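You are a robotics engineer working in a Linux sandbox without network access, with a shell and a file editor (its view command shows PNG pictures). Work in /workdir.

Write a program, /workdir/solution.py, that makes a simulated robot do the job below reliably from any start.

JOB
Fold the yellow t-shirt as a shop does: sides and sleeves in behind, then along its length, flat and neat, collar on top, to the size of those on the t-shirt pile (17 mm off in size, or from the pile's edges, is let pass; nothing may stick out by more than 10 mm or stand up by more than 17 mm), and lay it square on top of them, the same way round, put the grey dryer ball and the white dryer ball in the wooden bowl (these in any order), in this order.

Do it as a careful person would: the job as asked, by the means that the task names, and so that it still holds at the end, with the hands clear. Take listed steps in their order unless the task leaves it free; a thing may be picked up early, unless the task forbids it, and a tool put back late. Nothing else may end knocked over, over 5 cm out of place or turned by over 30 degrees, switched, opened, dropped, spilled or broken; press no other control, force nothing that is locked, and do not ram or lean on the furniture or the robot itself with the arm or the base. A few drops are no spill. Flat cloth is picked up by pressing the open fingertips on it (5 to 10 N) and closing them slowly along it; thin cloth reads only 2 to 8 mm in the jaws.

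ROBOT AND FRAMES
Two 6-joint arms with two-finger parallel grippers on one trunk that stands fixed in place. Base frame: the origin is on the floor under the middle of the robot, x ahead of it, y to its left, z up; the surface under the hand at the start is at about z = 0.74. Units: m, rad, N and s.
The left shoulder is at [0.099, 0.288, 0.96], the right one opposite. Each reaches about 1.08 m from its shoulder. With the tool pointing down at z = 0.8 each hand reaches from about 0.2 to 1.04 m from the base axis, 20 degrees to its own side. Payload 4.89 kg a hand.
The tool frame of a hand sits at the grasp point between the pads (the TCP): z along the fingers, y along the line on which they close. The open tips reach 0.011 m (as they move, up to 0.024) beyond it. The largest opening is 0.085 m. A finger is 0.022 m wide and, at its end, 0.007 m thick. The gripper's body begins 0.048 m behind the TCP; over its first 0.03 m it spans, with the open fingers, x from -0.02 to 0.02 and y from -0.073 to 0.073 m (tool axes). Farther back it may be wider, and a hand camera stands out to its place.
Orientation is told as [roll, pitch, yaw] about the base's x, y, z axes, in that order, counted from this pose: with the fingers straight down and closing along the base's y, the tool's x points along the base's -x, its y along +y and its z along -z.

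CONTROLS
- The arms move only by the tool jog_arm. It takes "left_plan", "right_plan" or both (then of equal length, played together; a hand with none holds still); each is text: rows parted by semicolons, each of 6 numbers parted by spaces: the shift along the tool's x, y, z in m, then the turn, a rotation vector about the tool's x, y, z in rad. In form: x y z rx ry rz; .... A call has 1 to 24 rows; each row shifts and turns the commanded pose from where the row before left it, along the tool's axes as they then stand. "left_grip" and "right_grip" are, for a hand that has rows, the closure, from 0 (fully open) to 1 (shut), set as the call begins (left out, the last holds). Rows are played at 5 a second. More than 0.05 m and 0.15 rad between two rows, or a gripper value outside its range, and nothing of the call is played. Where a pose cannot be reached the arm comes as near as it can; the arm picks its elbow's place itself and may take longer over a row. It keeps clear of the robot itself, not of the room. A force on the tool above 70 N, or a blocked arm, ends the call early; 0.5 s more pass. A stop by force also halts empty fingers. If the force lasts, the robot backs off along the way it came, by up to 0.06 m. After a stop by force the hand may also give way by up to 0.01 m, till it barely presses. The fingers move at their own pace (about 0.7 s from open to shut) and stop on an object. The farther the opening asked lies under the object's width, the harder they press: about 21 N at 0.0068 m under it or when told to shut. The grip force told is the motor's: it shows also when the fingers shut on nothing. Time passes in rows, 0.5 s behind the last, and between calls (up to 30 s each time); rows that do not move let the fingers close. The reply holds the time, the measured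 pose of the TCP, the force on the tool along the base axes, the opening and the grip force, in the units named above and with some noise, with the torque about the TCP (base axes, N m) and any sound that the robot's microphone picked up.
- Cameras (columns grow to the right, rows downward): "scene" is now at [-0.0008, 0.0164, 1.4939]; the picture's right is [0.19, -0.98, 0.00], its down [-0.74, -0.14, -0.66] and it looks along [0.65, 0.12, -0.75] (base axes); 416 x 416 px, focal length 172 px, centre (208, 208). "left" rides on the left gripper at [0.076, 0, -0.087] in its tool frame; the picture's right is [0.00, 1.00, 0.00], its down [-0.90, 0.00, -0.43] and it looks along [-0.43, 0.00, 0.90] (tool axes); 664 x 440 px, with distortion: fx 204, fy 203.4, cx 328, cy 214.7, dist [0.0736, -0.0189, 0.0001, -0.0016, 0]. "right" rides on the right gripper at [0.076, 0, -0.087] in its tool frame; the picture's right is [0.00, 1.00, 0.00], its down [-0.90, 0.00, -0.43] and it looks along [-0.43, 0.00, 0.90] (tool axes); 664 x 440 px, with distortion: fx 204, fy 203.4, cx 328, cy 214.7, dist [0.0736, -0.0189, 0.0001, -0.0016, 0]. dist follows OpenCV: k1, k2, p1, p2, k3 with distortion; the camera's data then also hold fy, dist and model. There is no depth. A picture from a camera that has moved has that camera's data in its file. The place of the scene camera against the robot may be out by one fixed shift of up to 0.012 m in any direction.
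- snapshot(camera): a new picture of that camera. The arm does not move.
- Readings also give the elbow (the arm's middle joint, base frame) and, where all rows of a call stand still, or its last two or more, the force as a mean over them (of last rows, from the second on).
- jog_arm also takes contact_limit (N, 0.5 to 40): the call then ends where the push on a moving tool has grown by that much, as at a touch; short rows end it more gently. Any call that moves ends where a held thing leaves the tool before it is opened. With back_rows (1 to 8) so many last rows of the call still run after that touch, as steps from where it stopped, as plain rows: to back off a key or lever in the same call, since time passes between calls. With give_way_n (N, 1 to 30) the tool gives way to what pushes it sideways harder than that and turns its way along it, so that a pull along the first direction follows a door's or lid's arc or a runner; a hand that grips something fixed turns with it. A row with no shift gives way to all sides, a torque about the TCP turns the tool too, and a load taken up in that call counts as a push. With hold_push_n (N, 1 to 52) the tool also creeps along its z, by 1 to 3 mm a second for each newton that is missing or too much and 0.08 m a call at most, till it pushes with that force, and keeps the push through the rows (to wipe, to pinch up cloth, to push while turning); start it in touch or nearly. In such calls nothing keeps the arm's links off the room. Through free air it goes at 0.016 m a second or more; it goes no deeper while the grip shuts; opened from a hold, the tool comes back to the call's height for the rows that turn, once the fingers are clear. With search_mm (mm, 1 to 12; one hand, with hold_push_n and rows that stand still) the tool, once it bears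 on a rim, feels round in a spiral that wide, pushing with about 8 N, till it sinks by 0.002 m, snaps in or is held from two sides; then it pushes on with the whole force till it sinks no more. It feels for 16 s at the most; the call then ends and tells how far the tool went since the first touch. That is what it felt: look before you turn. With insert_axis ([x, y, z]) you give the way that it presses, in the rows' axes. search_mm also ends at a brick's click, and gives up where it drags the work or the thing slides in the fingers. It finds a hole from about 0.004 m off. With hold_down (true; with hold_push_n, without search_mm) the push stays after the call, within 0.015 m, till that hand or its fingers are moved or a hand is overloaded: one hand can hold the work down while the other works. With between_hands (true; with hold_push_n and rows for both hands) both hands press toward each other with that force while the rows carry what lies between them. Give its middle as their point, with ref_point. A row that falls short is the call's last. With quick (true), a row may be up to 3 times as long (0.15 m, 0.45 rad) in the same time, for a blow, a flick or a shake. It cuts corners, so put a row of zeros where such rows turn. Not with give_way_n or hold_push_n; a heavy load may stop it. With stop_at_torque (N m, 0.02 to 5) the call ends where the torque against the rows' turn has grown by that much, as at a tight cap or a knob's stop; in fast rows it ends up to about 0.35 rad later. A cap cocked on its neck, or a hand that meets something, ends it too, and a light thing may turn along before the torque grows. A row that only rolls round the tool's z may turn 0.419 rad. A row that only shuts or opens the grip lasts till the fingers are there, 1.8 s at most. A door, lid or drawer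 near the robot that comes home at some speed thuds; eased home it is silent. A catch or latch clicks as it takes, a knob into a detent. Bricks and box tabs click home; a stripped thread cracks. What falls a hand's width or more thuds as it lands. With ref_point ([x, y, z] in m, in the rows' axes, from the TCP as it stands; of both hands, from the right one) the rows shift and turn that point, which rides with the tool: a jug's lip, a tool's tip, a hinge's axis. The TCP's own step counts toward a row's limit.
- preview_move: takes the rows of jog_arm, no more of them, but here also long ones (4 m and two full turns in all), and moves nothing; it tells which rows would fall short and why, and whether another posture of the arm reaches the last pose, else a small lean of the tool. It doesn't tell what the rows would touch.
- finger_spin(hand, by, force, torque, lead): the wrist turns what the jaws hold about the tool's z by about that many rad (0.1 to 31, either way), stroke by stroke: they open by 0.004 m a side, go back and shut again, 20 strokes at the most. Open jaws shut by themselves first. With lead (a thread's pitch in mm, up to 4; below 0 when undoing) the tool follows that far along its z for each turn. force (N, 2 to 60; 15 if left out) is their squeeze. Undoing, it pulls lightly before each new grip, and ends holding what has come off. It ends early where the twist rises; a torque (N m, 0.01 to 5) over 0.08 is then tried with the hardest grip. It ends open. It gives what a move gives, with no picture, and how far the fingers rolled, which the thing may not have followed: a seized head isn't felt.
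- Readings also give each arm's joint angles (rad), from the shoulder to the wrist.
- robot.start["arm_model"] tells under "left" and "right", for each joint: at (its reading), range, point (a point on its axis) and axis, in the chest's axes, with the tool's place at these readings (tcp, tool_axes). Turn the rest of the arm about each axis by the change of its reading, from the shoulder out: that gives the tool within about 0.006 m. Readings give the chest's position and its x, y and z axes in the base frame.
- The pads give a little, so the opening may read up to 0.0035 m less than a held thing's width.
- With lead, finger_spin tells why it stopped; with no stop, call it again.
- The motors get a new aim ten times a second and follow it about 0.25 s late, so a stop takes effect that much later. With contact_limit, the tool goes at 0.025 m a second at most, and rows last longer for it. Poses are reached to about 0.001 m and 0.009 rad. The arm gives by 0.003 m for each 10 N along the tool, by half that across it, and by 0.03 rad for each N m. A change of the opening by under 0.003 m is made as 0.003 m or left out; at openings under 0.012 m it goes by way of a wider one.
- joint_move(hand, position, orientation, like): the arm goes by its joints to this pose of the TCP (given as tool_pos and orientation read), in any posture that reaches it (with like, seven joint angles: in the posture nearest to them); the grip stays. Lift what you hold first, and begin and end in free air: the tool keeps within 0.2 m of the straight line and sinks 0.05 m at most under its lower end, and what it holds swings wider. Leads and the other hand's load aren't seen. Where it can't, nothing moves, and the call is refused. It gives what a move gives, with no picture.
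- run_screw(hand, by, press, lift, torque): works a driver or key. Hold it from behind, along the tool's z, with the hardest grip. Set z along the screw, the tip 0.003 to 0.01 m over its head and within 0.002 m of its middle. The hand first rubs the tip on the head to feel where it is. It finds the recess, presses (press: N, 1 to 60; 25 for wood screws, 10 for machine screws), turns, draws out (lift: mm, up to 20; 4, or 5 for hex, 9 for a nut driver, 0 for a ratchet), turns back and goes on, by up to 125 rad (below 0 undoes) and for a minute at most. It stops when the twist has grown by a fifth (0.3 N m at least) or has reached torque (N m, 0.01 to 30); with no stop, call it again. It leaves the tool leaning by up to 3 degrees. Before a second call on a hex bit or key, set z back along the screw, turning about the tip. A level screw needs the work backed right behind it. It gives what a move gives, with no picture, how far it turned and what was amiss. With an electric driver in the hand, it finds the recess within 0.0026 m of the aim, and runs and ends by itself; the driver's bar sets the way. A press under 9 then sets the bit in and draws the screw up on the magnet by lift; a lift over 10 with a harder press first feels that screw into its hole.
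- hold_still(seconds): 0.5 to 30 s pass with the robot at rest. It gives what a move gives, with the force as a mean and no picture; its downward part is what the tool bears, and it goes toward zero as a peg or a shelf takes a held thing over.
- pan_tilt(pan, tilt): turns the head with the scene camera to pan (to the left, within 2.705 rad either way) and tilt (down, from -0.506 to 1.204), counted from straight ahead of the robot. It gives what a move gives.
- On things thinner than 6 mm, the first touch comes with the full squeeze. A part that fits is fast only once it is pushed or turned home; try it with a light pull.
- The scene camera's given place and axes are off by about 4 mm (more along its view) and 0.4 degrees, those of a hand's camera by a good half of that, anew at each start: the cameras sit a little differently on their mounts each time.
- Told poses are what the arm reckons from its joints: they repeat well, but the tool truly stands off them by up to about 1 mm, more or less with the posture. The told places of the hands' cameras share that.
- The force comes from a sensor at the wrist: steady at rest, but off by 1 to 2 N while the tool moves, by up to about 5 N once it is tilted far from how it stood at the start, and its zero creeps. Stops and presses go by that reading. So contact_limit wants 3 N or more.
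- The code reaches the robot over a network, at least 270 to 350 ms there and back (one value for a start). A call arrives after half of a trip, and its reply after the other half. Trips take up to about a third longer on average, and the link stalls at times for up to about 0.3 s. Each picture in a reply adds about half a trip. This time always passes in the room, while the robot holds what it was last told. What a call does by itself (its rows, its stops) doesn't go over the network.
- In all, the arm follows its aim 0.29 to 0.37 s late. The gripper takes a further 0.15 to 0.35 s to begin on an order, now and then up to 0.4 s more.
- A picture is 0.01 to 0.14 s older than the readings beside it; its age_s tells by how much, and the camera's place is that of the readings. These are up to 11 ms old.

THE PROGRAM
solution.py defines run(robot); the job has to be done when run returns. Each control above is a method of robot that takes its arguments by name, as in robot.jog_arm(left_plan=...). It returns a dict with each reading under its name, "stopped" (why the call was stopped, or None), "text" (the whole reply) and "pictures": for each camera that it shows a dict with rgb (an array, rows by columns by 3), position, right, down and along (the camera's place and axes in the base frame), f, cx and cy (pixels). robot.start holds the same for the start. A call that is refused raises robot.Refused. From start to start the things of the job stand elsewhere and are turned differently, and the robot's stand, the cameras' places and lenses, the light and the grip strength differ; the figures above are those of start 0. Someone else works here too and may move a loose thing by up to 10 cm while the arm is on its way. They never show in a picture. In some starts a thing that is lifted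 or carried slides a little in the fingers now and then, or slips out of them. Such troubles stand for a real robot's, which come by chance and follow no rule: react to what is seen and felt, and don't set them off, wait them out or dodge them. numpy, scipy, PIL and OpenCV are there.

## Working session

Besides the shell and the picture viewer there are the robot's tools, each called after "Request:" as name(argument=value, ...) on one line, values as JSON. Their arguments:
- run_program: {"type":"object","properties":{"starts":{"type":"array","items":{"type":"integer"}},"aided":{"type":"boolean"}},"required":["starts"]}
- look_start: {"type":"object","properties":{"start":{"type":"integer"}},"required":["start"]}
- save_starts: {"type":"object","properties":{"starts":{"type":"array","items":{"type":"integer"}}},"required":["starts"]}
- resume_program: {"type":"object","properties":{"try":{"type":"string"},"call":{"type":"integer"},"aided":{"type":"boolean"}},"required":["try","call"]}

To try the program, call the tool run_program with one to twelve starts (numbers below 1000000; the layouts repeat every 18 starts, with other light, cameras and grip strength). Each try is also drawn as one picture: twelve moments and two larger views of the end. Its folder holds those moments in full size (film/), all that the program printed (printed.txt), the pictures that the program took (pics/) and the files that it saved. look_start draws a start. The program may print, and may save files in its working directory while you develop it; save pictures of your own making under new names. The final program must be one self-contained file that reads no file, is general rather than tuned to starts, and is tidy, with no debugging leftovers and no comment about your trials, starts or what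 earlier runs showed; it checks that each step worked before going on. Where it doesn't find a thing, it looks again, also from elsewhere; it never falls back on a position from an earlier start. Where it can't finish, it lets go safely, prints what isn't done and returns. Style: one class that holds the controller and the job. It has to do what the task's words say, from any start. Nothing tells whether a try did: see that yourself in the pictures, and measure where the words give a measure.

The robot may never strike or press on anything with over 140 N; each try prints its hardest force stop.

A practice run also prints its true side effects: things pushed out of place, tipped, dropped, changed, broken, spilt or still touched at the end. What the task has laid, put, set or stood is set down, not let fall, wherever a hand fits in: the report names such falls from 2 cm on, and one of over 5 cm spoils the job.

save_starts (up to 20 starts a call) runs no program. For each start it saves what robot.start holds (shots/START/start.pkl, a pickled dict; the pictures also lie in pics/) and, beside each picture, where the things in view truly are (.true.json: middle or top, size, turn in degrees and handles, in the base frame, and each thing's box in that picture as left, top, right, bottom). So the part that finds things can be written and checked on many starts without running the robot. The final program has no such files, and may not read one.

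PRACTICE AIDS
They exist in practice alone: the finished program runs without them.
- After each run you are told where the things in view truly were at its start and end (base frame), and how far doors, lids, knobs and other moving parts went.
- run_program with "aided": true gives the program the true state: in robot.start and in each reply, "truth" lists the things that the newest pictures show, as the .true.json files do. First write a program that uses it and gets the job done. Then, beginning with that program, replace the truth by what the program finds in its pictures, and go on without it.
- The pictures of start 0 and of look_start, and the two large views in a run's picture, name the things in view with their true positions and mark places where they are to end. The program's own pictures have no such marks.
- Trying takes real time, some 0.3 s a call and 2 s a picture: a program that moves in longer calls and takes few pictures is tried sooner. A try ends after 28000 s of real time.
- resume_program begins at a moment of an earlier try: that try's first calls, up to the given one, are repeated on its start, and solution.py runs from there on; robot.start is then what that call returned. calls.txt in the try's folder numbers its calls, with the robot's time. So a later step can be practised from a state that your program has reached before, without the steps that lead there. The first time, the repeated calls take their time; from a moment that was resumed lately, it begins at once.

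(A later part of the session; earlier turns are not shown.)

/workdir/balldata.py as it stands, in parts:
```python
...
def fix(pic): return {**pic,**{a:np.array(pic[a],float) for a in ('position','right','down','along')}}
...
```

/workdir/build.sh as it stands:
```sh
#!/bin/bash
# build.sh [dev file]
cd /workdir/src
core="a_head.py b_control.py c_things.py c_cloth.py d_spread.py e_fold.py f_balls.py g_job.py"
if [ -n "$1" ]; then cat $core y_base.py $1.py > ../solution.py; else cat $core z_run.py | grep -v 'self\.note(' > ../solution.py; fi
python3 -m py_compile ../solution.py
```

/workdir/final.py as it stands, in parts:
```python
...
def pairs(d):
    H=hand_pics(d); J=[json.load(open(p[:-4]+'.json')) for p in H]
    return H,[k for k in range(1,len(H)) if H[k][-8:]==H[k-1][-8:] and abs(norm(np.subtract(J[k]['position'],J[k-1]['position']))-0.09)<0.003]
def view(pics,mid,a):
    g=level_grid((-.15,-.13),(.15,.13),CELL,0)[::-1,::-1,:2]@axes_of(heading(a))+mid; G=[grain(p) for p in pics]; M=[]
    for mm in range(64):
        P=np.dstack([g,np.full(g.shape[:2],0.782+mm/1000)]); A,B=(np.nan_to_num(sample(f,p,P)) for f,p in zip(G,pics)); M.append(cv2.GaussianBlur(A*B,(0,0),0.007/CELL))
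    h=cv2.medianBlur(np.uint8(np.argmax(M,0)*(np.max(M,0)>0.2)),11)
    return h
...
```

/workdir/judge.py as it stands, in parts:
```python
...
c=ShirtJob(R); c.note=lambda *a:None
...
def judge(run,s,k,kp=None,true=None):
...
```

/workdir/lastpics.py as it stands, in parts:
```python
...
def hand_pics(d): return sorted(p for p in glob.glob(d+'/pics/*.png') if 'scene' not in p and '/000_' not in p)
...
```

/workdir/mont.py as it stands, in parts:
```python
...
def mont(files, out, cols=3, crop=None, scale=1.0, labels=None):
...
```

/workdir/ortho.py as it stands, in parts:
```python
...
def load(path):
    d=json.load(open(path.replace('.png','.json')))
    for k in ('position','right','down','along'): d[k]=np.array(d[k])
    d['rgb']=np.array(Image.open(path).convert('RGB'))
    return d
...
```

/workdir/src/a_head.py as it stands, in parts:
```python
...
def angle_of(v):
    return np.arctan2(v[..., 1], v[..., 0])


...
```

View /workdir/v/a.png

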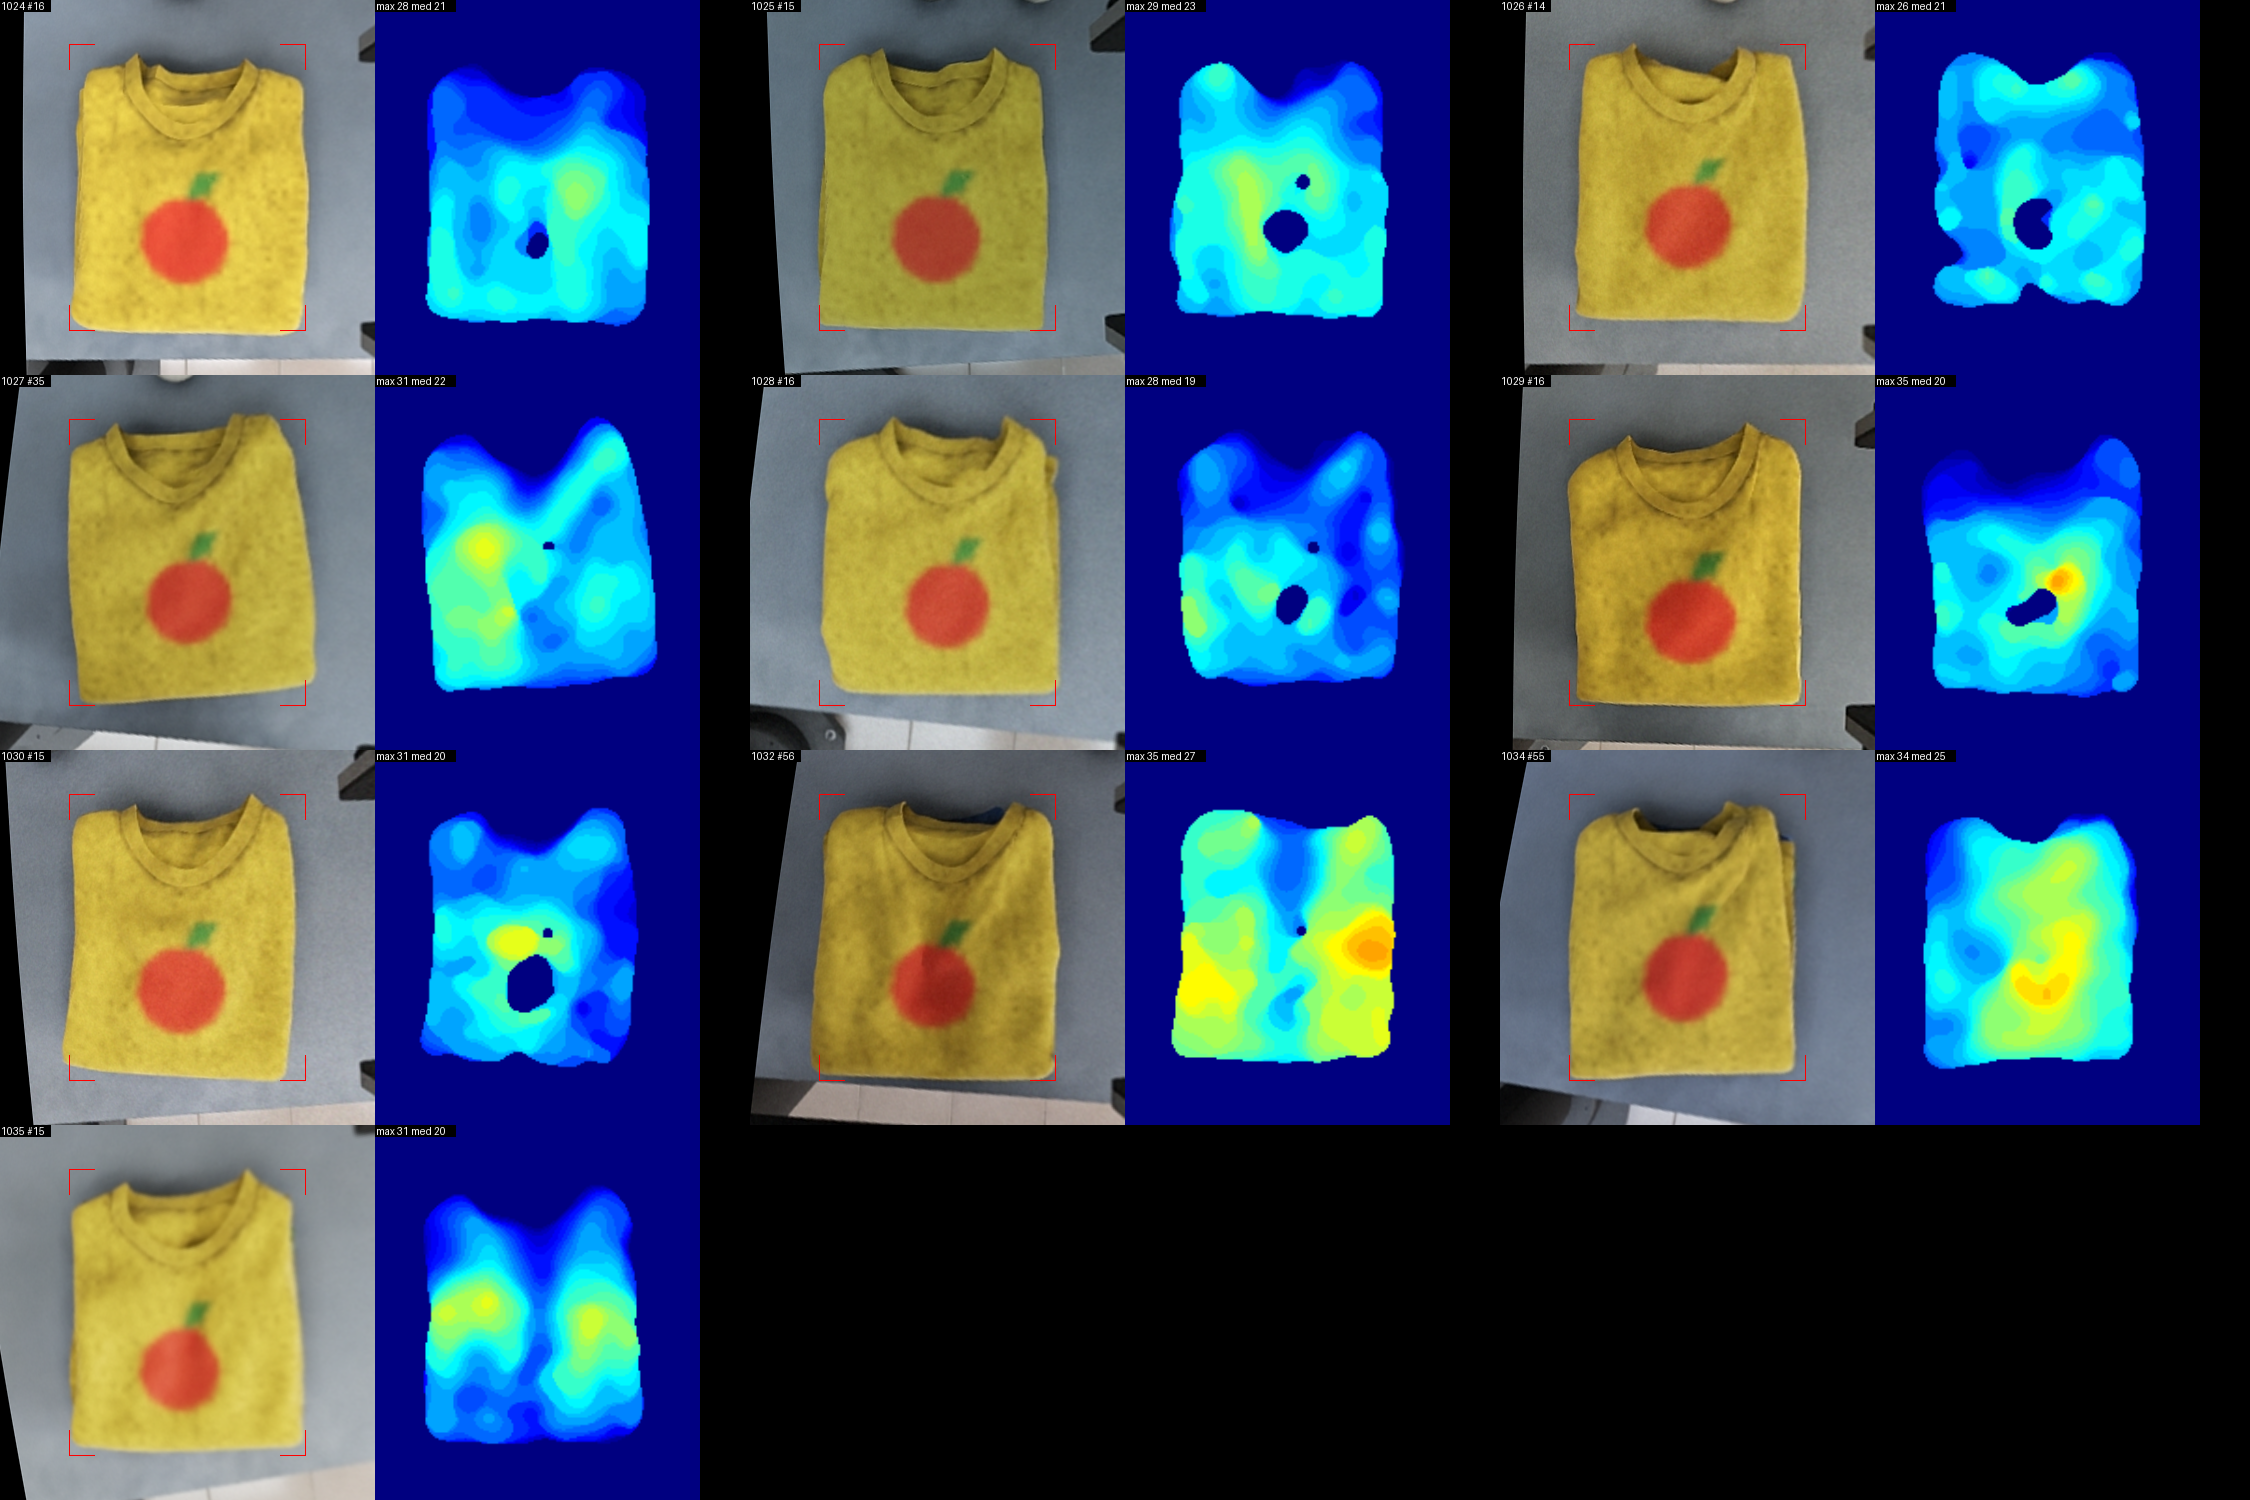

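```bash
cd /workdir; export OMP_NUM_THREADS=1 OPENBLAS_NUM_THREADS=1; ./build.sh y_exp; python3 judge.py 033 "[(1024,16,None,(0.517,-0.314,-90)),(1025,15,None,(0.723,-0.332,-93)),(1026,14,None,(0.473,-0.317,-90)),(1027,35,None,(0.368,-0.388,-84)),(1028,16,None,(0.606,-0.427,-84)),(1029,16,None,(0.379,-0.399,-88)),(1030,15,None,(0.574,-0.441,-94)),(1032,56,None,(0.358,-0.367,-86)),(1034,55,None,(0.465,-0.299,-80)),(1035,15,None,(0.62,-0.427,-99))]" 5
python3 - <<'E'
from final import *
for s in (1027,1031,1032,1033,1034):
    d=f'runs/033_start{s}'; H,K=pairs(d); print(s,len(H),K)
    if s in(1031,1033):
        for k in range(len(H)-16,len(H)): print('  ',k,H[k][-14:],np.round(json.load(open(H[k][:-4]+'.json'))['position'],3))
E
./build.sh
```

```text
1024 16 pile [ 0.517 -0.314] 0.0 far,left,near,right [-7. -0.  4.  4.] size [-2.  4.] own [-4. -3.] turn -0.1 stray 3 misfit -3
1025 15 pile [ 0.723 -0.332] -3.0 far,left,near,right [-2.  3.  1. -5.] size [-1. -3.] own [-1. -8.] turn -0.3 stray 2 misfit -5
1026 14 pile [ 0.473 -0.317] 0.0 far,left,near,right [ 1. -3. -6.  1.] size [-5. -2.] own [-7. -7.] turn -0.3 stray 2 misfit -6
1027 35 pile [ 0.368 -0.388] 6.0 far,left,near,right [7. 3. 0. 8.] size [ 7. 11.] own [6. 2.] turn 4.0 stray 3 misfit -6
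1028 16 pile [ 0.606 -0.427] 6.0 far,left,near,right [ 3. -0. -8.  4.] size [-5.  3.] own [-6. -1.] turn -0.4 stray 2 misfit -3
1029 16 pile [ 0.379 -0.399] 2.0 far,left,near,right [-2.  3.  2. -2.] size [1. 0.] own [-1. -5.] turn 1.1 stray 2 misfit -6
1030 15 pile [ 0.574 -0.441] -4.0 far,left,near,right [ 1.  6.  1. -8.] size [ 2. -1.] own [ -0. -10.] turn -1.5 stray 3 misfit -8
1032 56 pile [ 0.358 -0.367] 4.0 far,left,near,right [-5.  9.  2.  4.] size [-3. 12.] own [-4.  3.] turn -2.1 stray 3 misfit -6
1034 55 pile [ 0.465 -0.299] 10.0 far,left,near,right [-4.  2.  1. -7.] size [-3. -5.] own [-5. -9.] turn -1.0 stray 2 misfit -5
1035 15 pile [ 0.62  -0.427] -9.0 far,left,near,right [-0.  1. -2. -3.] size [-3. -1.] own [-5. -8.] turn 1.5 stray 2 misfit -3
1027 45 [18, 34, 35, 36]
1031 99 [20, 42, 61, 83]
   83 /599_right.png [ 0.762 -0.34   1.058]
   84 /601_right.png [ 0.672 -0.34   1.098]
   85 /609_right.png [ 0.675 -0.124  1.098]
   86 /611_right.png [ 0.662 -0.129  1.058]
   87 /618_right.png [ 0.655 -0.138  1.058]
   88 /625_right.png [ 0.655 -0.138  1.058]
   89 s/627_left.png [0.864 0.499 0.976]
   90 s/629_left.png [0.672 0.398 1.366]
   91 /631_right.png [ 0.645 -0.209  1.36 ]
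   92 /633_right.png [ 0.836 -0.364  0.965]
   93 s/644_left.png [ 0.754 -0.011  0.969]
   94 s/651_left.png [0.842 0.505 0.972]
   95 /658_right.png [ 0.889 -0.448  0.958]
   96 s/669_left.png [ 0.754 -0.011  0.969]
   97 s/675_left.png [0.84  0.503 0.972]
   98 s/682_left.png [0.867 0.539 0.978]
1032 66 [5, 18, 19, 20, 21, 22, 53, 54, 55, 56, 57]
1033 43 [21, 24, 27]
   27 /177_right.png [ 0.274 -0.398  1.043]
   28 s/179_left.png [0.582 0.211 0.98 ]
   29 s/187_left.png [0.577 0.042 0.98 ]
   30 /189_right.png [ 0.4   -0.426  1.098]
   31 /197_right.png [ 0.42  -0.77   1.099]
   32 /199_right.png [ 0.434 -0.767  1.099]
   33 /206_right.png [ 0.431 -0.774  1.098]
   34 /214_right.png [ 0.434 -0.767  1.099]
   35 s/216_left.png [0.575 0.043 0.981]
   36 s/218_left.png [ 0.473 -0.081  1.336]
   37 /220_right.png [ 0.544 -0.728  1.339]
   38 /223_right.png [ 0.546 -0.741  0.967]
   39 /229_right.png [0.558 0.072 1.016]
   40 /237_right.png [ 0.656 -0.77   0.97 ]
   41 /243_right.png [0.572 0.045 1.019]
   42 s/251_left.png [0.576 0.042 0.979]
1034 65 [7, 17, 36, 56]
```

View /workdir/runs/033_start1031/film.png

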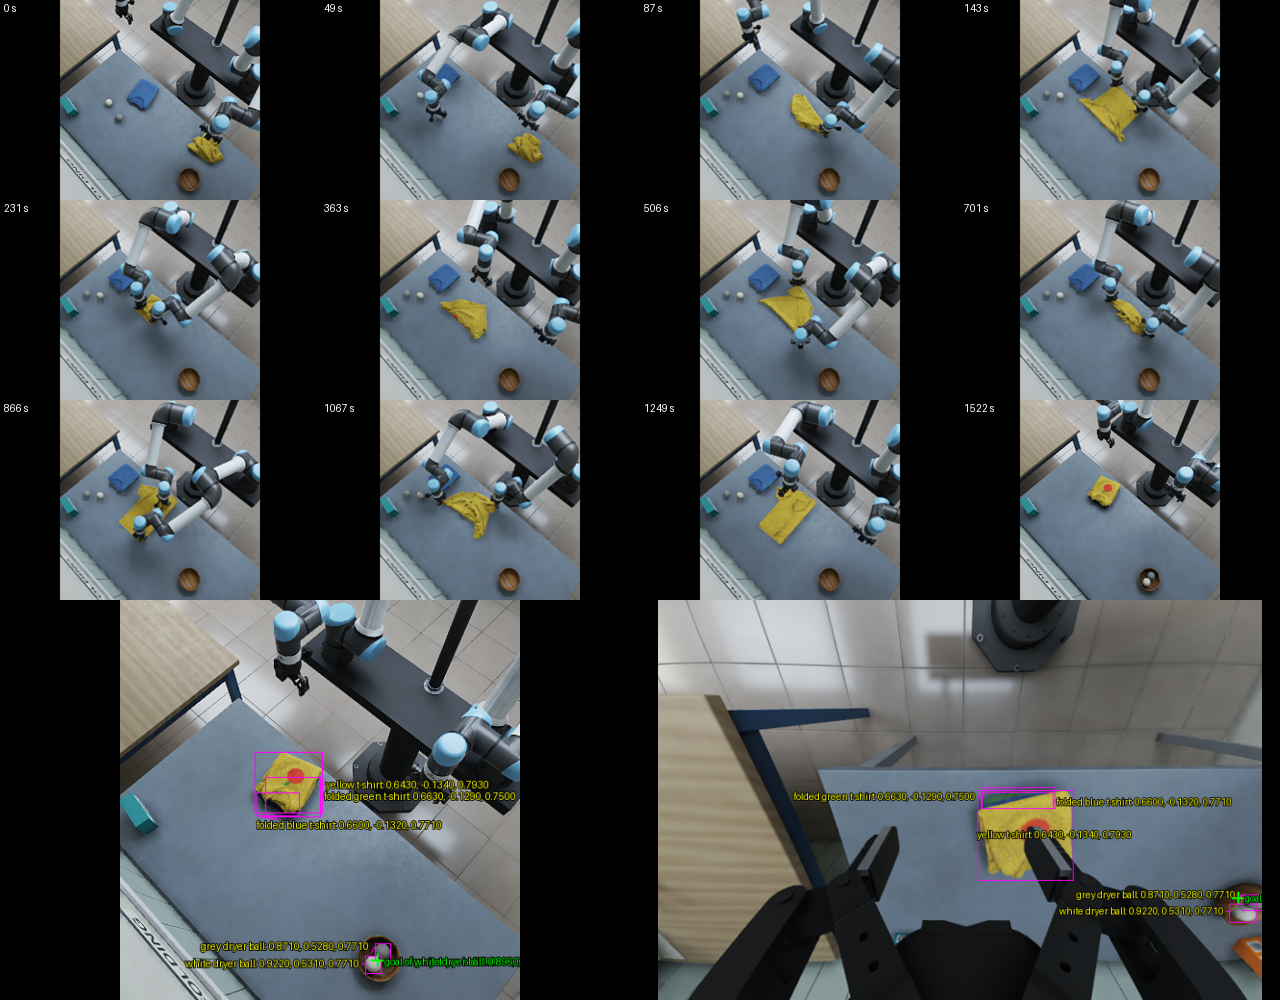

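```bash
cd /workdir; export OMP_NUM_THREADS=1 OPENBLAS_NUM_THREADS=1; ./build.sh y_exp; cat > j2.py <<'E'
from judge import *
ims=[];Ls=[]
def add(s,k,kp=None,true=None,h=None):
    try: ims.append(judge('033',s,k,kp,true)); Ls.append('%d #%d'%(s,k))
    except Exception as e: print(s,k,'ERR',repr(e))
    if h:
        H=hand_pics(f'runs/033_start{s}'); p=c.things['pile']; hh=view([fix(load(H[j])) for j in (k,k+1)],p.middle,angle_of(p.axis))
        ims.append(cv2.resize(cv2.applyColorMap(np.uint8(np.clip((hh-10.)*7.3,0,255)),cv2.COLORMAP_JET)[...,::-1].copy(),(260,300))); Ls.append('max %d'%hh[18:-18,16:-16].max())
exec(sys.argv[1])
mont(ims,'v/a.png',cols=int(sys.argv[2]),labels=Ls)
E
python3 - <<'E'
from final import *
for s in (1027,1031,1032,1033,1034):
    d=f'runs/033_start{s}'; H,K=pairs(d); print(s, [(k,H[k].split('/')[-1][:5],*np.round(json.load(open(H[k][:-4]+'.json'))['position'][:2],2).tolist()) for k in range(len(H)) if json.load(open(H[k][:-4]+'.json'))['position'][1]<-0.24 and json.load(open(H[k][:-4]+'.json'))['position'][2]<1.15])
E
```

```text
1027 [(4, '011_r', 0.53, -0.27), (5, '025_r', 0.41, -0.27), (14, '114_r', 0.37, -0.39), (15, '125_r', 0.37, -0.39), (16, '138_r', 0.37, -0.39), (17, '146_r', 0.37, -0.39), (18, '148_r', 0.28, -0.39), (21, '155_r', 0.34, -0.42), (31, '231_r', 0.37, -0.39), (32, '240_r', 0.37, -0.39), (33, '253_r', 0.37, -0.39), (34, '255_r', 0.46, -0.39), (35, '262_r', 0.37, -0.39), (36, '264_r', 0.46, -0.39), (40, '273_l', 0.48, -0.39), (42, '286_l', 0.56, -0.31)]
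1031 [(5, '020_r', 0.67, -0.35), (17, '134_r', 0.68, -0.35), (18, '144_r', 0.67, -0.35), (19, '157_r', 0.67, -0.34), (20, '160_r', 0.76, -0.34), (23, '166_r', 0.7, -0.35), (39, '293_r', 0.67, -0.35), (40, '302_r', 0.67, -0.35), (41, '314_r', 0.67, -0.34), (42, '316_r', 0.76, -0.34), (45, '323_r', 0.68, -0.35), (57, '417_r', 0.67, -0.35), (58, '425_r', 0.67, -0.35), (59, '438_r', 0.67, -0.34), (60, '445_r', 0.67, -0.34), (61, '447_r', 0.76, -0.34), (64, '453_r', 0.7, -0.35), (79, '570_r', 0.67, -0.35), (80, '578_r', 0.67, -0.34), (81, '590_r', 0.67, -0.34), (82, '597_r', 0.67, -0.34), (83, '599_r', 0.76, -0.34), (84, '601_r', 0.67, -0.34), (92, '633_r', 0.84, -0.36), (95, '658_r', 0.89, -0.45)]
1032 [(4, '010_r', 0.6, -0.35), (5, '024_r', 0.52, -0.31), (15, '115_r', 0.36, -0.37), (16, '125_r', 0.32, -0.34), (17, '139_r', 0.4, -0.4), (18, '141_r', 0.49, -0.4), (19, '149_r', 0.4, -0.4), (20, '151_r', 0.49, -0.4), (21, '158_r', 0.4, -0.4), (22, '161_r', 0.49, -0.39), (25, '167_r', 0.34, -0.37), (50, '354_r', 0.36, -0.37), (51, '363_r', 0.32, -0.34), (52, '376_r', 0.4, -0.4), (53, '378_r', 0.49, -0.4), (54, '385_r', 0.4, -0.4), (55, '387_r', 0.49, -0.4), (56, '394_r', 0.4, -0.4), (57, '396_r', 0.49, -0.4), (61, '405_r', 0.57, -0.45), (63, '418_r', 0.52, -0.58)]
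1033 [(15, '097_r', 0.42, -0.78), (16, '100_r', 0.42, -0.78), (17, '108_r', 0.42, -0.44), (18, '118_r', 0.36, -0.4), (19, '132_r', 0.44, -0.46), (20, '139_r', 0.36, -0.4), (21, '142_r', 0.28, -0.4), (22, '149_r', 0.44, -0.46), (23, '157_r', 0.36, -0.4), (24, '159_r', 0.27, -0.4), (25, '167_r', 0.44, -0.45), (26, '175_r', 0.36, -0.4), (27, '177_r', 0.27, -0.4), (30, '189_r', 0.4, -0.43), (31, '197_r', 0.42, -0.77), (32, '199_r', 0.43, -0.77), (33, '206_r', 0.43, -0.77), (34, '214_r', 0.43, -0.77), (38, '223_r', 0.55, -0.74), (40, '237_r', 0.66, -0.77)]
1034 [(4, '011_r', 0.68, -0.25), (14, '103_r', 0.46, -0.3), (15, '113_r', 0.46, -0.3), (16, '127_r', 0.46, -0.3), (17, '129_r', 0.55, -0.3), (20, '136_r', 0.46, -0.29), (33, '246_r', 0.46, -0.3), (34, '255_r', 0.46, -0.3), (35, '268_r', 0.46, -0.3), (36, '270_r', 0.55, -0.3), (39, '276_r', 0.45, -0.3), (53, '380_r', 0.46, -0.3), (54, '389_r', 0.46, -0.3), (55, '401_r', 0.46, -0.3), (56, '403_r', 0.55, -0.3), (60, '411_r', 0.62, -0.38), (62, '425_r', 0.76, -0.42)]
```

```bash
cd /workdir; export OMP_NUM_THREADS=1 OPENBLAS_NUM_THREADS=1; python3 j2.py "
add(1031,18,17);add(1031,19,17,h=1);add(1031,40,39);add(1031,41,39,h=1)
add(1031,58,57);add(1031,60,57,h=1);add(1031,80,79);add(1031,81,79);add(1031,82,79,h=1)
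T=(0.66,-0.132,-76)
for k in (85,86,87,88): add(1031,k,None,T)
add(1033,26,17,h=1)
T=(0.419,-0.775,-78)
for k in (31,32,33,34): add(1033,k,None,T)
" 6
```

```text
1031 18 pile [ 0.671 -0.345] -0.3 far,left,near,right [ 15.   1. -27.  -3.] size [-12.  -2.] own [-13.  -9.] turn -0.1 stray 2 misfit -1
1031 19 pile [ 0.671 -0.345] -0.3 far,left,near,right [ 22.  -8. -33.   1.] size [-11.  -6.] own [-12.  -9.] turn -0.0 stray 2 misfit -1
1031 40 pile [ 0.67  -0.345] -0.4 far,left,near,right [  5.   9. -11.  -8.] size [-5.  1.] own [ -6. -11.] turn -3.2 stray 1 misfit -1
1031 41 pile [ 0.67  -0.345] -0.4 far,left,near,right [ 12.  -2. -15.  -0.] size [-3. -2.] own [ -4. -10.] turn -2.5 stray 2 misfit -1
1031 58 pile [ 0.671 -0.346] -0.3 far,left,near,right [ 10.   3. -22.   1.] size [-12.   4.] own [-13.  -4.] turn 0.6 stray 2 misfit 2
1031 60 pile [ 0.671 -0.346] -0.3 far,left,near,right [ 19.  -4. -29.   6.] size [-10.   1.] own [-11.  -4.] turn 0.2 stray 2 misfit 2
1031 80 pile [ 0.672 -0.343] -0.7 far,left,near,right [-12.   0.  -1.  14.] size [-13.  14.] own [-14.   2.] turn -1.6 stray 7 misfit 7
1031 81 pile [ 0.672 -0.343] -0.7 far,left,near,right [-5. -6. -7. 21.] size [-12.  15.] own [-13.   2.] turn -1.5 stray 7 misfit 7
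1031 82 pile [ 0.672 -0.343] -0.7 far,left,near,right [-5. -1. -4.  9.] size [-9.  8.] own [-10.   1.] turn 0.9 stray 3 misfit 6
1031 85 pile [ 0.66  -0.132] 14.0 far,left,near,right [-4. 14. -0. -4.] size [-4. 10.] own [-5.  2.] turn 2.3 stray 3 misfit 7
1031 86 pile [ 0.66  -0.132] 14.0 far,left,near,right [-4. 13. -0. -4.] size [-5.  9.] own [-6.  1.] turn 2.1 stray 3 misfit 7
1031 87 pile [ 0.66  -0.132] 14.0 far,left,near,right [-20.   6.  10.   3.] size [-10.   8.] own [-12.   0.] turn -1.4 stray 3 misfit 8
1031 88 pile [ 0.66  -0.132] 14.0 far,left,near,right [-18.   3.   9.   3.] size [-9.  6.] own [-11.  -1.] turn -0.2 stray 3 misfit 8
1033 26 pile [ 0.403 -0.428] 5.3 far,left,near,right [ 4.  6. -7. -6.] size [-3. -0.] own [-4. -4.] turn 0.3 stray 4 misfit 0
1033 31 pile [ 0.419 -0.775] 12.0 far,left,near,right [ 12.   7. -13.  -4.] size [-1.  3.] own [-2. -5.] turn 2.0 stray 4 misfit -0
1033 32 pile [ 0.419 -0.775] 12.0 far,left,near,right [ 12.   7. -13.  -5.] size [-1.  2.] own [-2. -5.] turn 2.2 stray 4 misfit -1
1033 33 pile [ 0.419 -0.775] 12.0 far,left,near,right [ 18.   3. -20.  -4.] size [-1. -1.] own [-3. -7.] turn 1.4 stray 4 misfit -1
1033 34 pile [ 0.419 -0.775] 12.0 far,left,near,right [ 12.   3. -12.  -5.] size [-0. -2.] own [-2. -7.] turn 1.5 stray 5 misfit -1
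```

View /workdir/v/a.png

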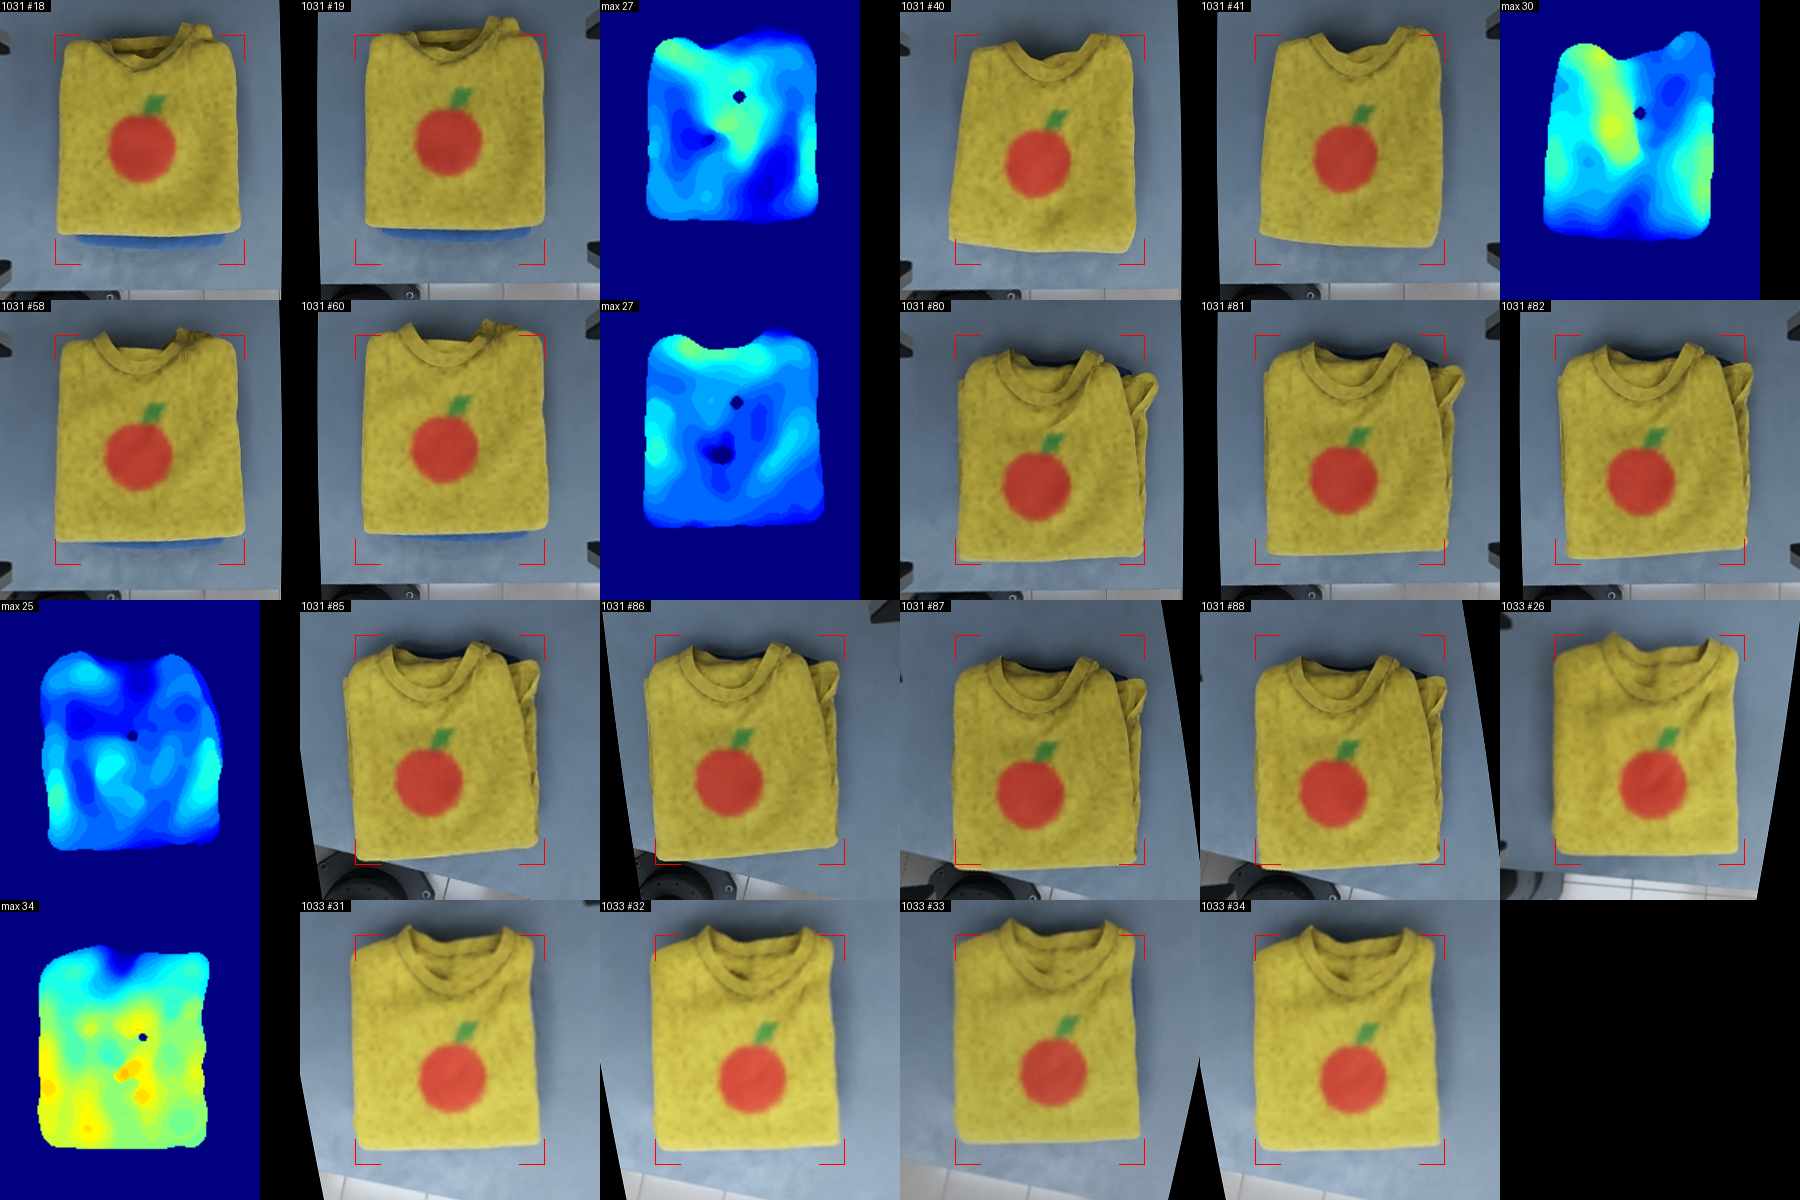

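```bash
cd /workdir; export OMP_NUM_THREADS=1 OPENBLAS_NUM_THREADS=1; python3 j2.py "
add(1027,15,14);add(1027,16,14);add(1027,17,14,h=1);add(1027,32,31);add(1027,35,31)
add(1032,16,15);add(1032,17,15);add(1032,21,15,h=1);add(1032,51,50);add(1032,56,50)
add(1034,15,14);add(1034,16,14,h=1);add(1034,34,33);add(1034,35,33,h=1);add(1034,54,53);add(1034,55,53)
" 6
python3 - <<'E'
from final import *
for s,ks in ((1027,(13,14,15,16,17)),(1031,(16,17,18,19,38,39,40,41,56,57,58,60,78,79,80,81,82)),(1032,(14,15,16,17,21)),(1034,(13,14,15,16,32,33,34,35,52,53,54,55))):
    d=f'runs/033_start{s}'; H=hand_pics(d)
    for k in ks:
        J=json.load(open(H[k][:-4]+'.json')); print(s,k,H[k].split('/')[-1],np.round(J['position'],3),'right',np.round(J['right'],2),'along',np.round(J['along'],2))
E
```

```text
1027 15 pile [ 0.368 -0.391] 7.2 far,left,near,right [-7.  7. -0. 10.] size [-7. 17.] own [-8.  9.] turn 2.0 stray 4 misfit 3
1027 16 pile [ 0.368 -0.391] 7.2 far,left,near,right [-10.  13.   5.   4.] size [-5. 17.] own [-6. 10.] turn 2.8 stray 4 misfit 2
1027 17 pile [ 0.368 -0.391] 7.2 far,left,near,right [-7.  5.  1. 11.] size [-6. 16.] own [-7.  9.] turn 2.4 stray 4 misfit 2
1027 32 pile [ 0.369 -0.391] 7.0 far,left,near,right [11. -3. -7. 13.] size [ 4. 10.] own [3. 0.] turn 3.2 stray 2 misfit -6
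1027 35 pile [ 0.369 -0.391] 7.0 far,left,near,right [ 6.  6. -1.  4.] size [ 5. 10.] own [4. 2.] turn 3.2 stray 3 misfit -6
1032 16 pile [ 0.358 -0.367] 4.7 far,left,near,right [-1. 13.  1. -2.] size [-0. 11.] own [-3.  3.] turn -1.0 stray 2 misfit -7
1032 17 pile [ 0.358 -0.367] 4.7 far,left,near,right [-1. 11.  2.  1.] size [ 2. 12.] own [1. 7.] turn -1.1 stray 1 misfit -4
1032 21 pile [ 0.358 -0.367] 4.7 far,left,near,right [-1. 12.  2.  1.] size [ 1. 13.] own [-0.  6.] turn -1.1 stray 2 misfit -5
1032 51 pile [ 0.358 -0.367] 4.9 far,left,near,right [-1. 12. -2.  5.] size [-3. 17.] own [-5.  4.] turn -1.8 stray 5 misfit -7
1032 56 pile [ 0.358 -0.367] 4.9 far,left,near,right [-3. 10.  2.  4.] size [-1. 14.] own [-3.  3.] turn -3.0 stray 4 misfit -7
1034 15 pile [ 0.461 -0.296] 10.9 far,left,near,right [ 8. 16. -2. -4.] size [ 6. 12.] own [3. 1.] turn -3.1 stray 2 misfit -2
1034 16 pile [ 0.461 -0.296] 10.9 far,left,near,right [ 5. 15.  2. -1.] size [ 7. 13.] own [6. 3.] turn -3.5 stray 3 misfit -3
1034 34 pile [ 0.462 -0.297] 11.0 far,left,near,right [  3.   4. -10.  11.] size [-8. 16.] own [-10.  -7.] turn -1.6 stray 17 misfit 5
1034 35 pile [ 0.462 -0.297] 11.0 far,left,near,right [-1.  1. -6. 14.] size [-7. 15.] own [-9. -5.] turn -1.7 stray 16 misfit 5
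1034 54 pile [ 0.462 -0.297] 11.0 far,left,near,right [-1.  7. -7. -7.] size [-8.  0.] own [-9. -9.] turn -2.0 stray 2 misfit -5
1034 55 pile [ 0.462 -0.297] 11.0 far,left,near,right [-2. -0. -3. -4.] size [-6. -4.] own [-7. -9.] turn -1.9 stray 2 misfit -6
1027 13 112_right.png [ 0.578 -0.007  1.06 ] right [-1. -0.  0.] along [-0.    0.32 -0.95]
1027 14 114_right.png [ 0.366 -0.392  1.099] right [-1. -0.  0.] along [-0.    0.32 -0.95]
1027 15 125_right.png [ 0.369 -0.394  1.1  ] right [-1. -0.  0.] along [-0.    0.32 -0.95]
1027 16 138_right.png [ 0.368 -0.388  1.099] right [ 1. -0.  0.] along [ 0.   -0.32 -0.95]
1027 17 146_right.png [ 0.369 -0.393  1.099] right [-1. -0.  0.] along [-0.    0.32 -0.95]
1031 16 132_right.png [0.681 0.006 1.06 ] right [-1.  0.  0.] along [ 0.    0.31 -0.95]
1031 17 134_right.png [ 0.68  -0.353  1.101] right [-1.  0. -0.] along [ 0.    0.31 -0.95]
1031 18 144_right.png [ 0.672 -0.346  1.061] right [-1. -0. -0.] along [ 0.    0.32 -0.95]
1031 19 157_right.png [ 0.671 -0.343  1.058] right [1. 0. 0.] along [ 0.   -0.32 -0.95]
1031 38 291_right.png [0.679 0.024 1.058] right [-1. -0. -0.] along [-0.    0.32 -0.95]
1031 39 293_right.png [ 0.672 -0.346  1.099] right [-1.   -0.01 -0.  ] along [-0.    0.32 -0.95]
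1031 40 302_right.png [ 0.672 -0.346  1.059] right [-1. -0. -0.] along [-0.    0.32 -0.95]
1031 41 314_right.png [ 0.669 -0.342  1.059] right [ 1. -0.  0.] along [ 0.   -0.32 -0.95]
1031 56 415_right.png [0.68  0.014 1.059] right [-1.   -0.    0.01] along [-0.01  0.32 -0.95]
1031 57 417_right.png [ 0.671 -0.347  1.099] right [-1.   -0.    0.01] along [-0.01  0.32 -0.95]
1031 58 425_right.png [ 0.672 -0.347  1.059] right [-1.  0.  0.] along [-0.    0.32 -0.95]
1031 60 445_right.png [ 0.67  -0.342  1.058] right [1. 0. 0.] along [ 0.   -0.32 -0.95]
1031 78 567_right.png [0.682 0.011 1.059] right [-1.    0.01 -0.  ] along [ 0.    0.32 -0.95]
1031 79 570_right.png [ 0.672 -0.348  1.099] right [-1.    0.01 -0.  ] along [ 0.    0.32 -0.95]
1031 80 578_right.png [ 0.672 -0.345  1.06 ] right [-1.    0.01  0.  ] along [ 0.    0.32 -0.95]
1031 81 590_right.png [ 0.672 -0.341  1.059] right [ 1. -0. -0.] along [-0.   -0.32 -0.95]
1031 82 597_right.png [ 0.672 -0.341  1.058] right [ 1.   -0.   -0.01] along [-0.01 -0.32 -0.95]
1032 14 113_right.png [0.572 0.015 1.057] right [-1. -0.  0.] along [-0.    0.32 -0.95]
1032 15 115_right.png [ 0.358 -0.369  1.098] right [-1. -0.  0.] along [-0.    0.32 -0.95]
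1032 16 125_right.png [ 0.317 -0.339  1.056] right [-0.99 -0.02 -0.12] along [ 0.12  0.22 -0.97]
1032 17 139_right.png [ 0.397 -0.398  1.054] right [ 0.99  0.01 -0.12] along [-0.12 -0.22 -0.97]
1032 21 158_right.png [ 0.397 -0.396  1.054] right [ 0.99  0.01 -0.12] along [-0.12 -0.23 -0.97]
1034 13 100_right.png [0.611 0.08  1.06 ] right [-1.    0.01  0.  ] along [ 0.    0.32 -0.95]
1034 14 103_right.png [ 0.464 -0.298  1.1  ] right [-1.  0.  0.] along [-0.    0.32 -0.95]
1034 15 113_right.png [ 0.46  -0.296  1.1  ] right [-1.  0.  0.] along [-0.    0.32 -0.95]
1034 16 127_right.png [ 0.458 -0.296  1.098] right [1. 0. 0.] along [ 0.   -0.32 -0.95]
1034 32 244_right.png [0.611 0.057 1.057] right [-1.  0.  0.] along [-0.    0.32 -0.95]
1034 33 246_right.png [ 0.463 -0.297  1.097] right [-1.  0.  0.] along [-0.    0.32 -0.95]
1034 34 255_right.png [ 0.464 -0.298  1.098] right [-1.  0. -0.] along [ 0.    0.32 -0.95]
1034 35 268_right.png [ 0.46  -0.297  1.098] right [ 1.   -0.   -0.01] along [-0.01 -0.32 -0.95]
1034 52 378_right.png [0.603 0.092 1.059] right [-1.  0.  0.] along [ 0.    0.32 -0.95]
1034 53 380_right.png [ 0.462 -0.297  1.098] right [-1.  0.  0.] along [ 0.    0.32 -0.95]
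1034 54 389_right.png [ 0.462 -0.297  1.099] right [-1.  0. -0.] along [ 0.    0.32 -0.95]
1034 55 401_right.png [ 0.462 -0.296  1.098] right [ 1.   -0.   -0.01] along [-0.01 -0.32 -0.95]
```

View /workdir/v/a.png

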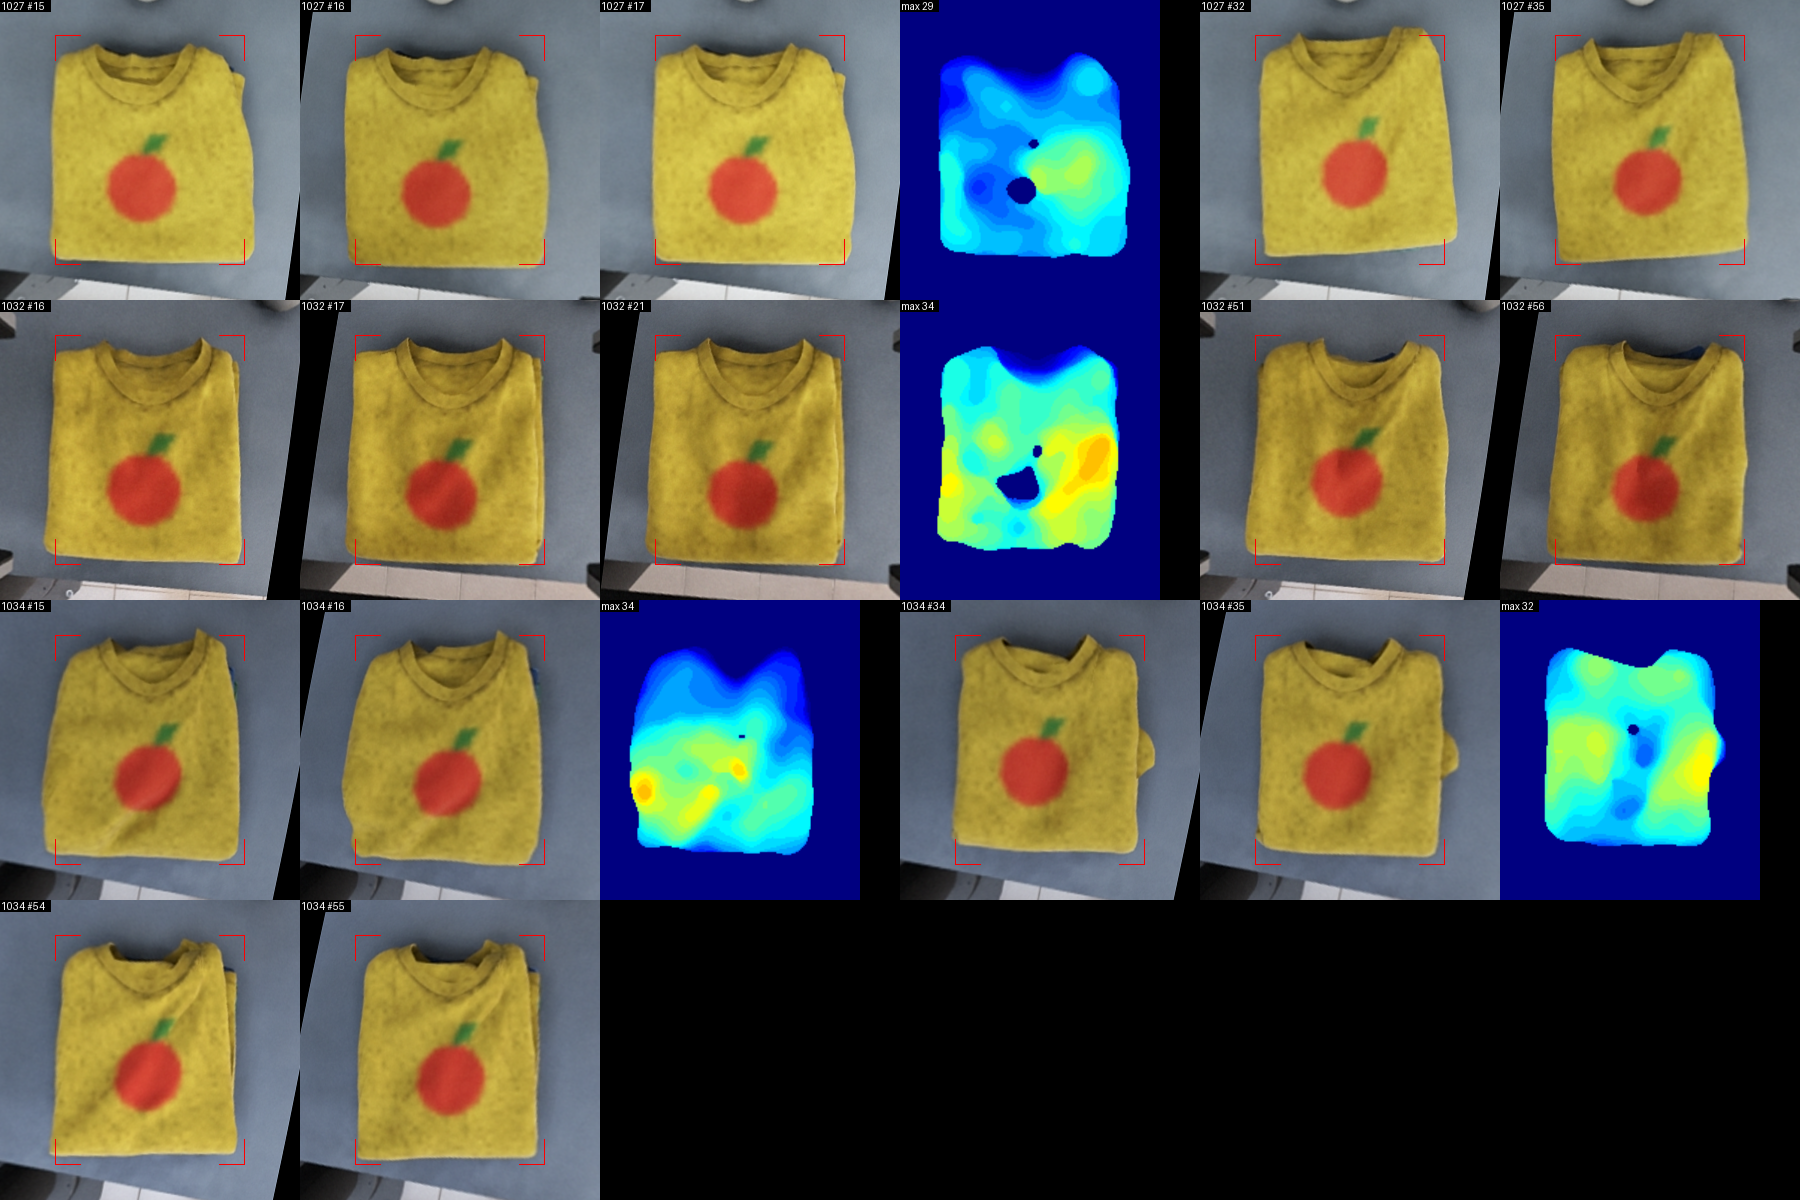

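```bash
cd /workdir; ls runs/033_start1031 | head; for s in $(seq 1024 1035); do d=runs/033_start$s; echo $s $(ls -l --time-style=+%H:%M $d/pics | awk 'NR==2{a=$6} END{print a, $6}') $(stat -c %y $d/film.png | cut -c12-16); done; sed -n '133,146p' runs/033_start1031/calls.txt | cut -c1-260; nproc
```

```text
calls.txt
film
film.png
pics
printed.txt
solution.py
1024 00:00 00:00 00:00
1025 00:00 00:00 00:00
1026 00:00 00:00 00:00
1027 00:00 00:00 00:00
1028 00:00 00:00 00:00
1029 00:00 00:00 00:00
1030 00:00 00:00 00:00
1031 00:00 00:00 00:00
1032 00:00 00:00 00:00
1033 00:00 00:00 00:00
1034 00:00 00:00 00:00
1035 00:00 00:00 00:00
133 299.0 s jog_arm
134 300.8 s jog_arm
135 307.3 s jog_arm
136 311.1 s jog_arm
137 314.8 s jog_arm
138 317.8 s jog_arm
139 319.8 s jog_arm
140 320.2 s snapshot
141 322.2 s jog_arm
142 322.6 s snapshot
143 326.0 s jog_arm
144 327.7 s jog_arm
145 331.3 s jog_arm
146 335.2 s jog_arm
2
```

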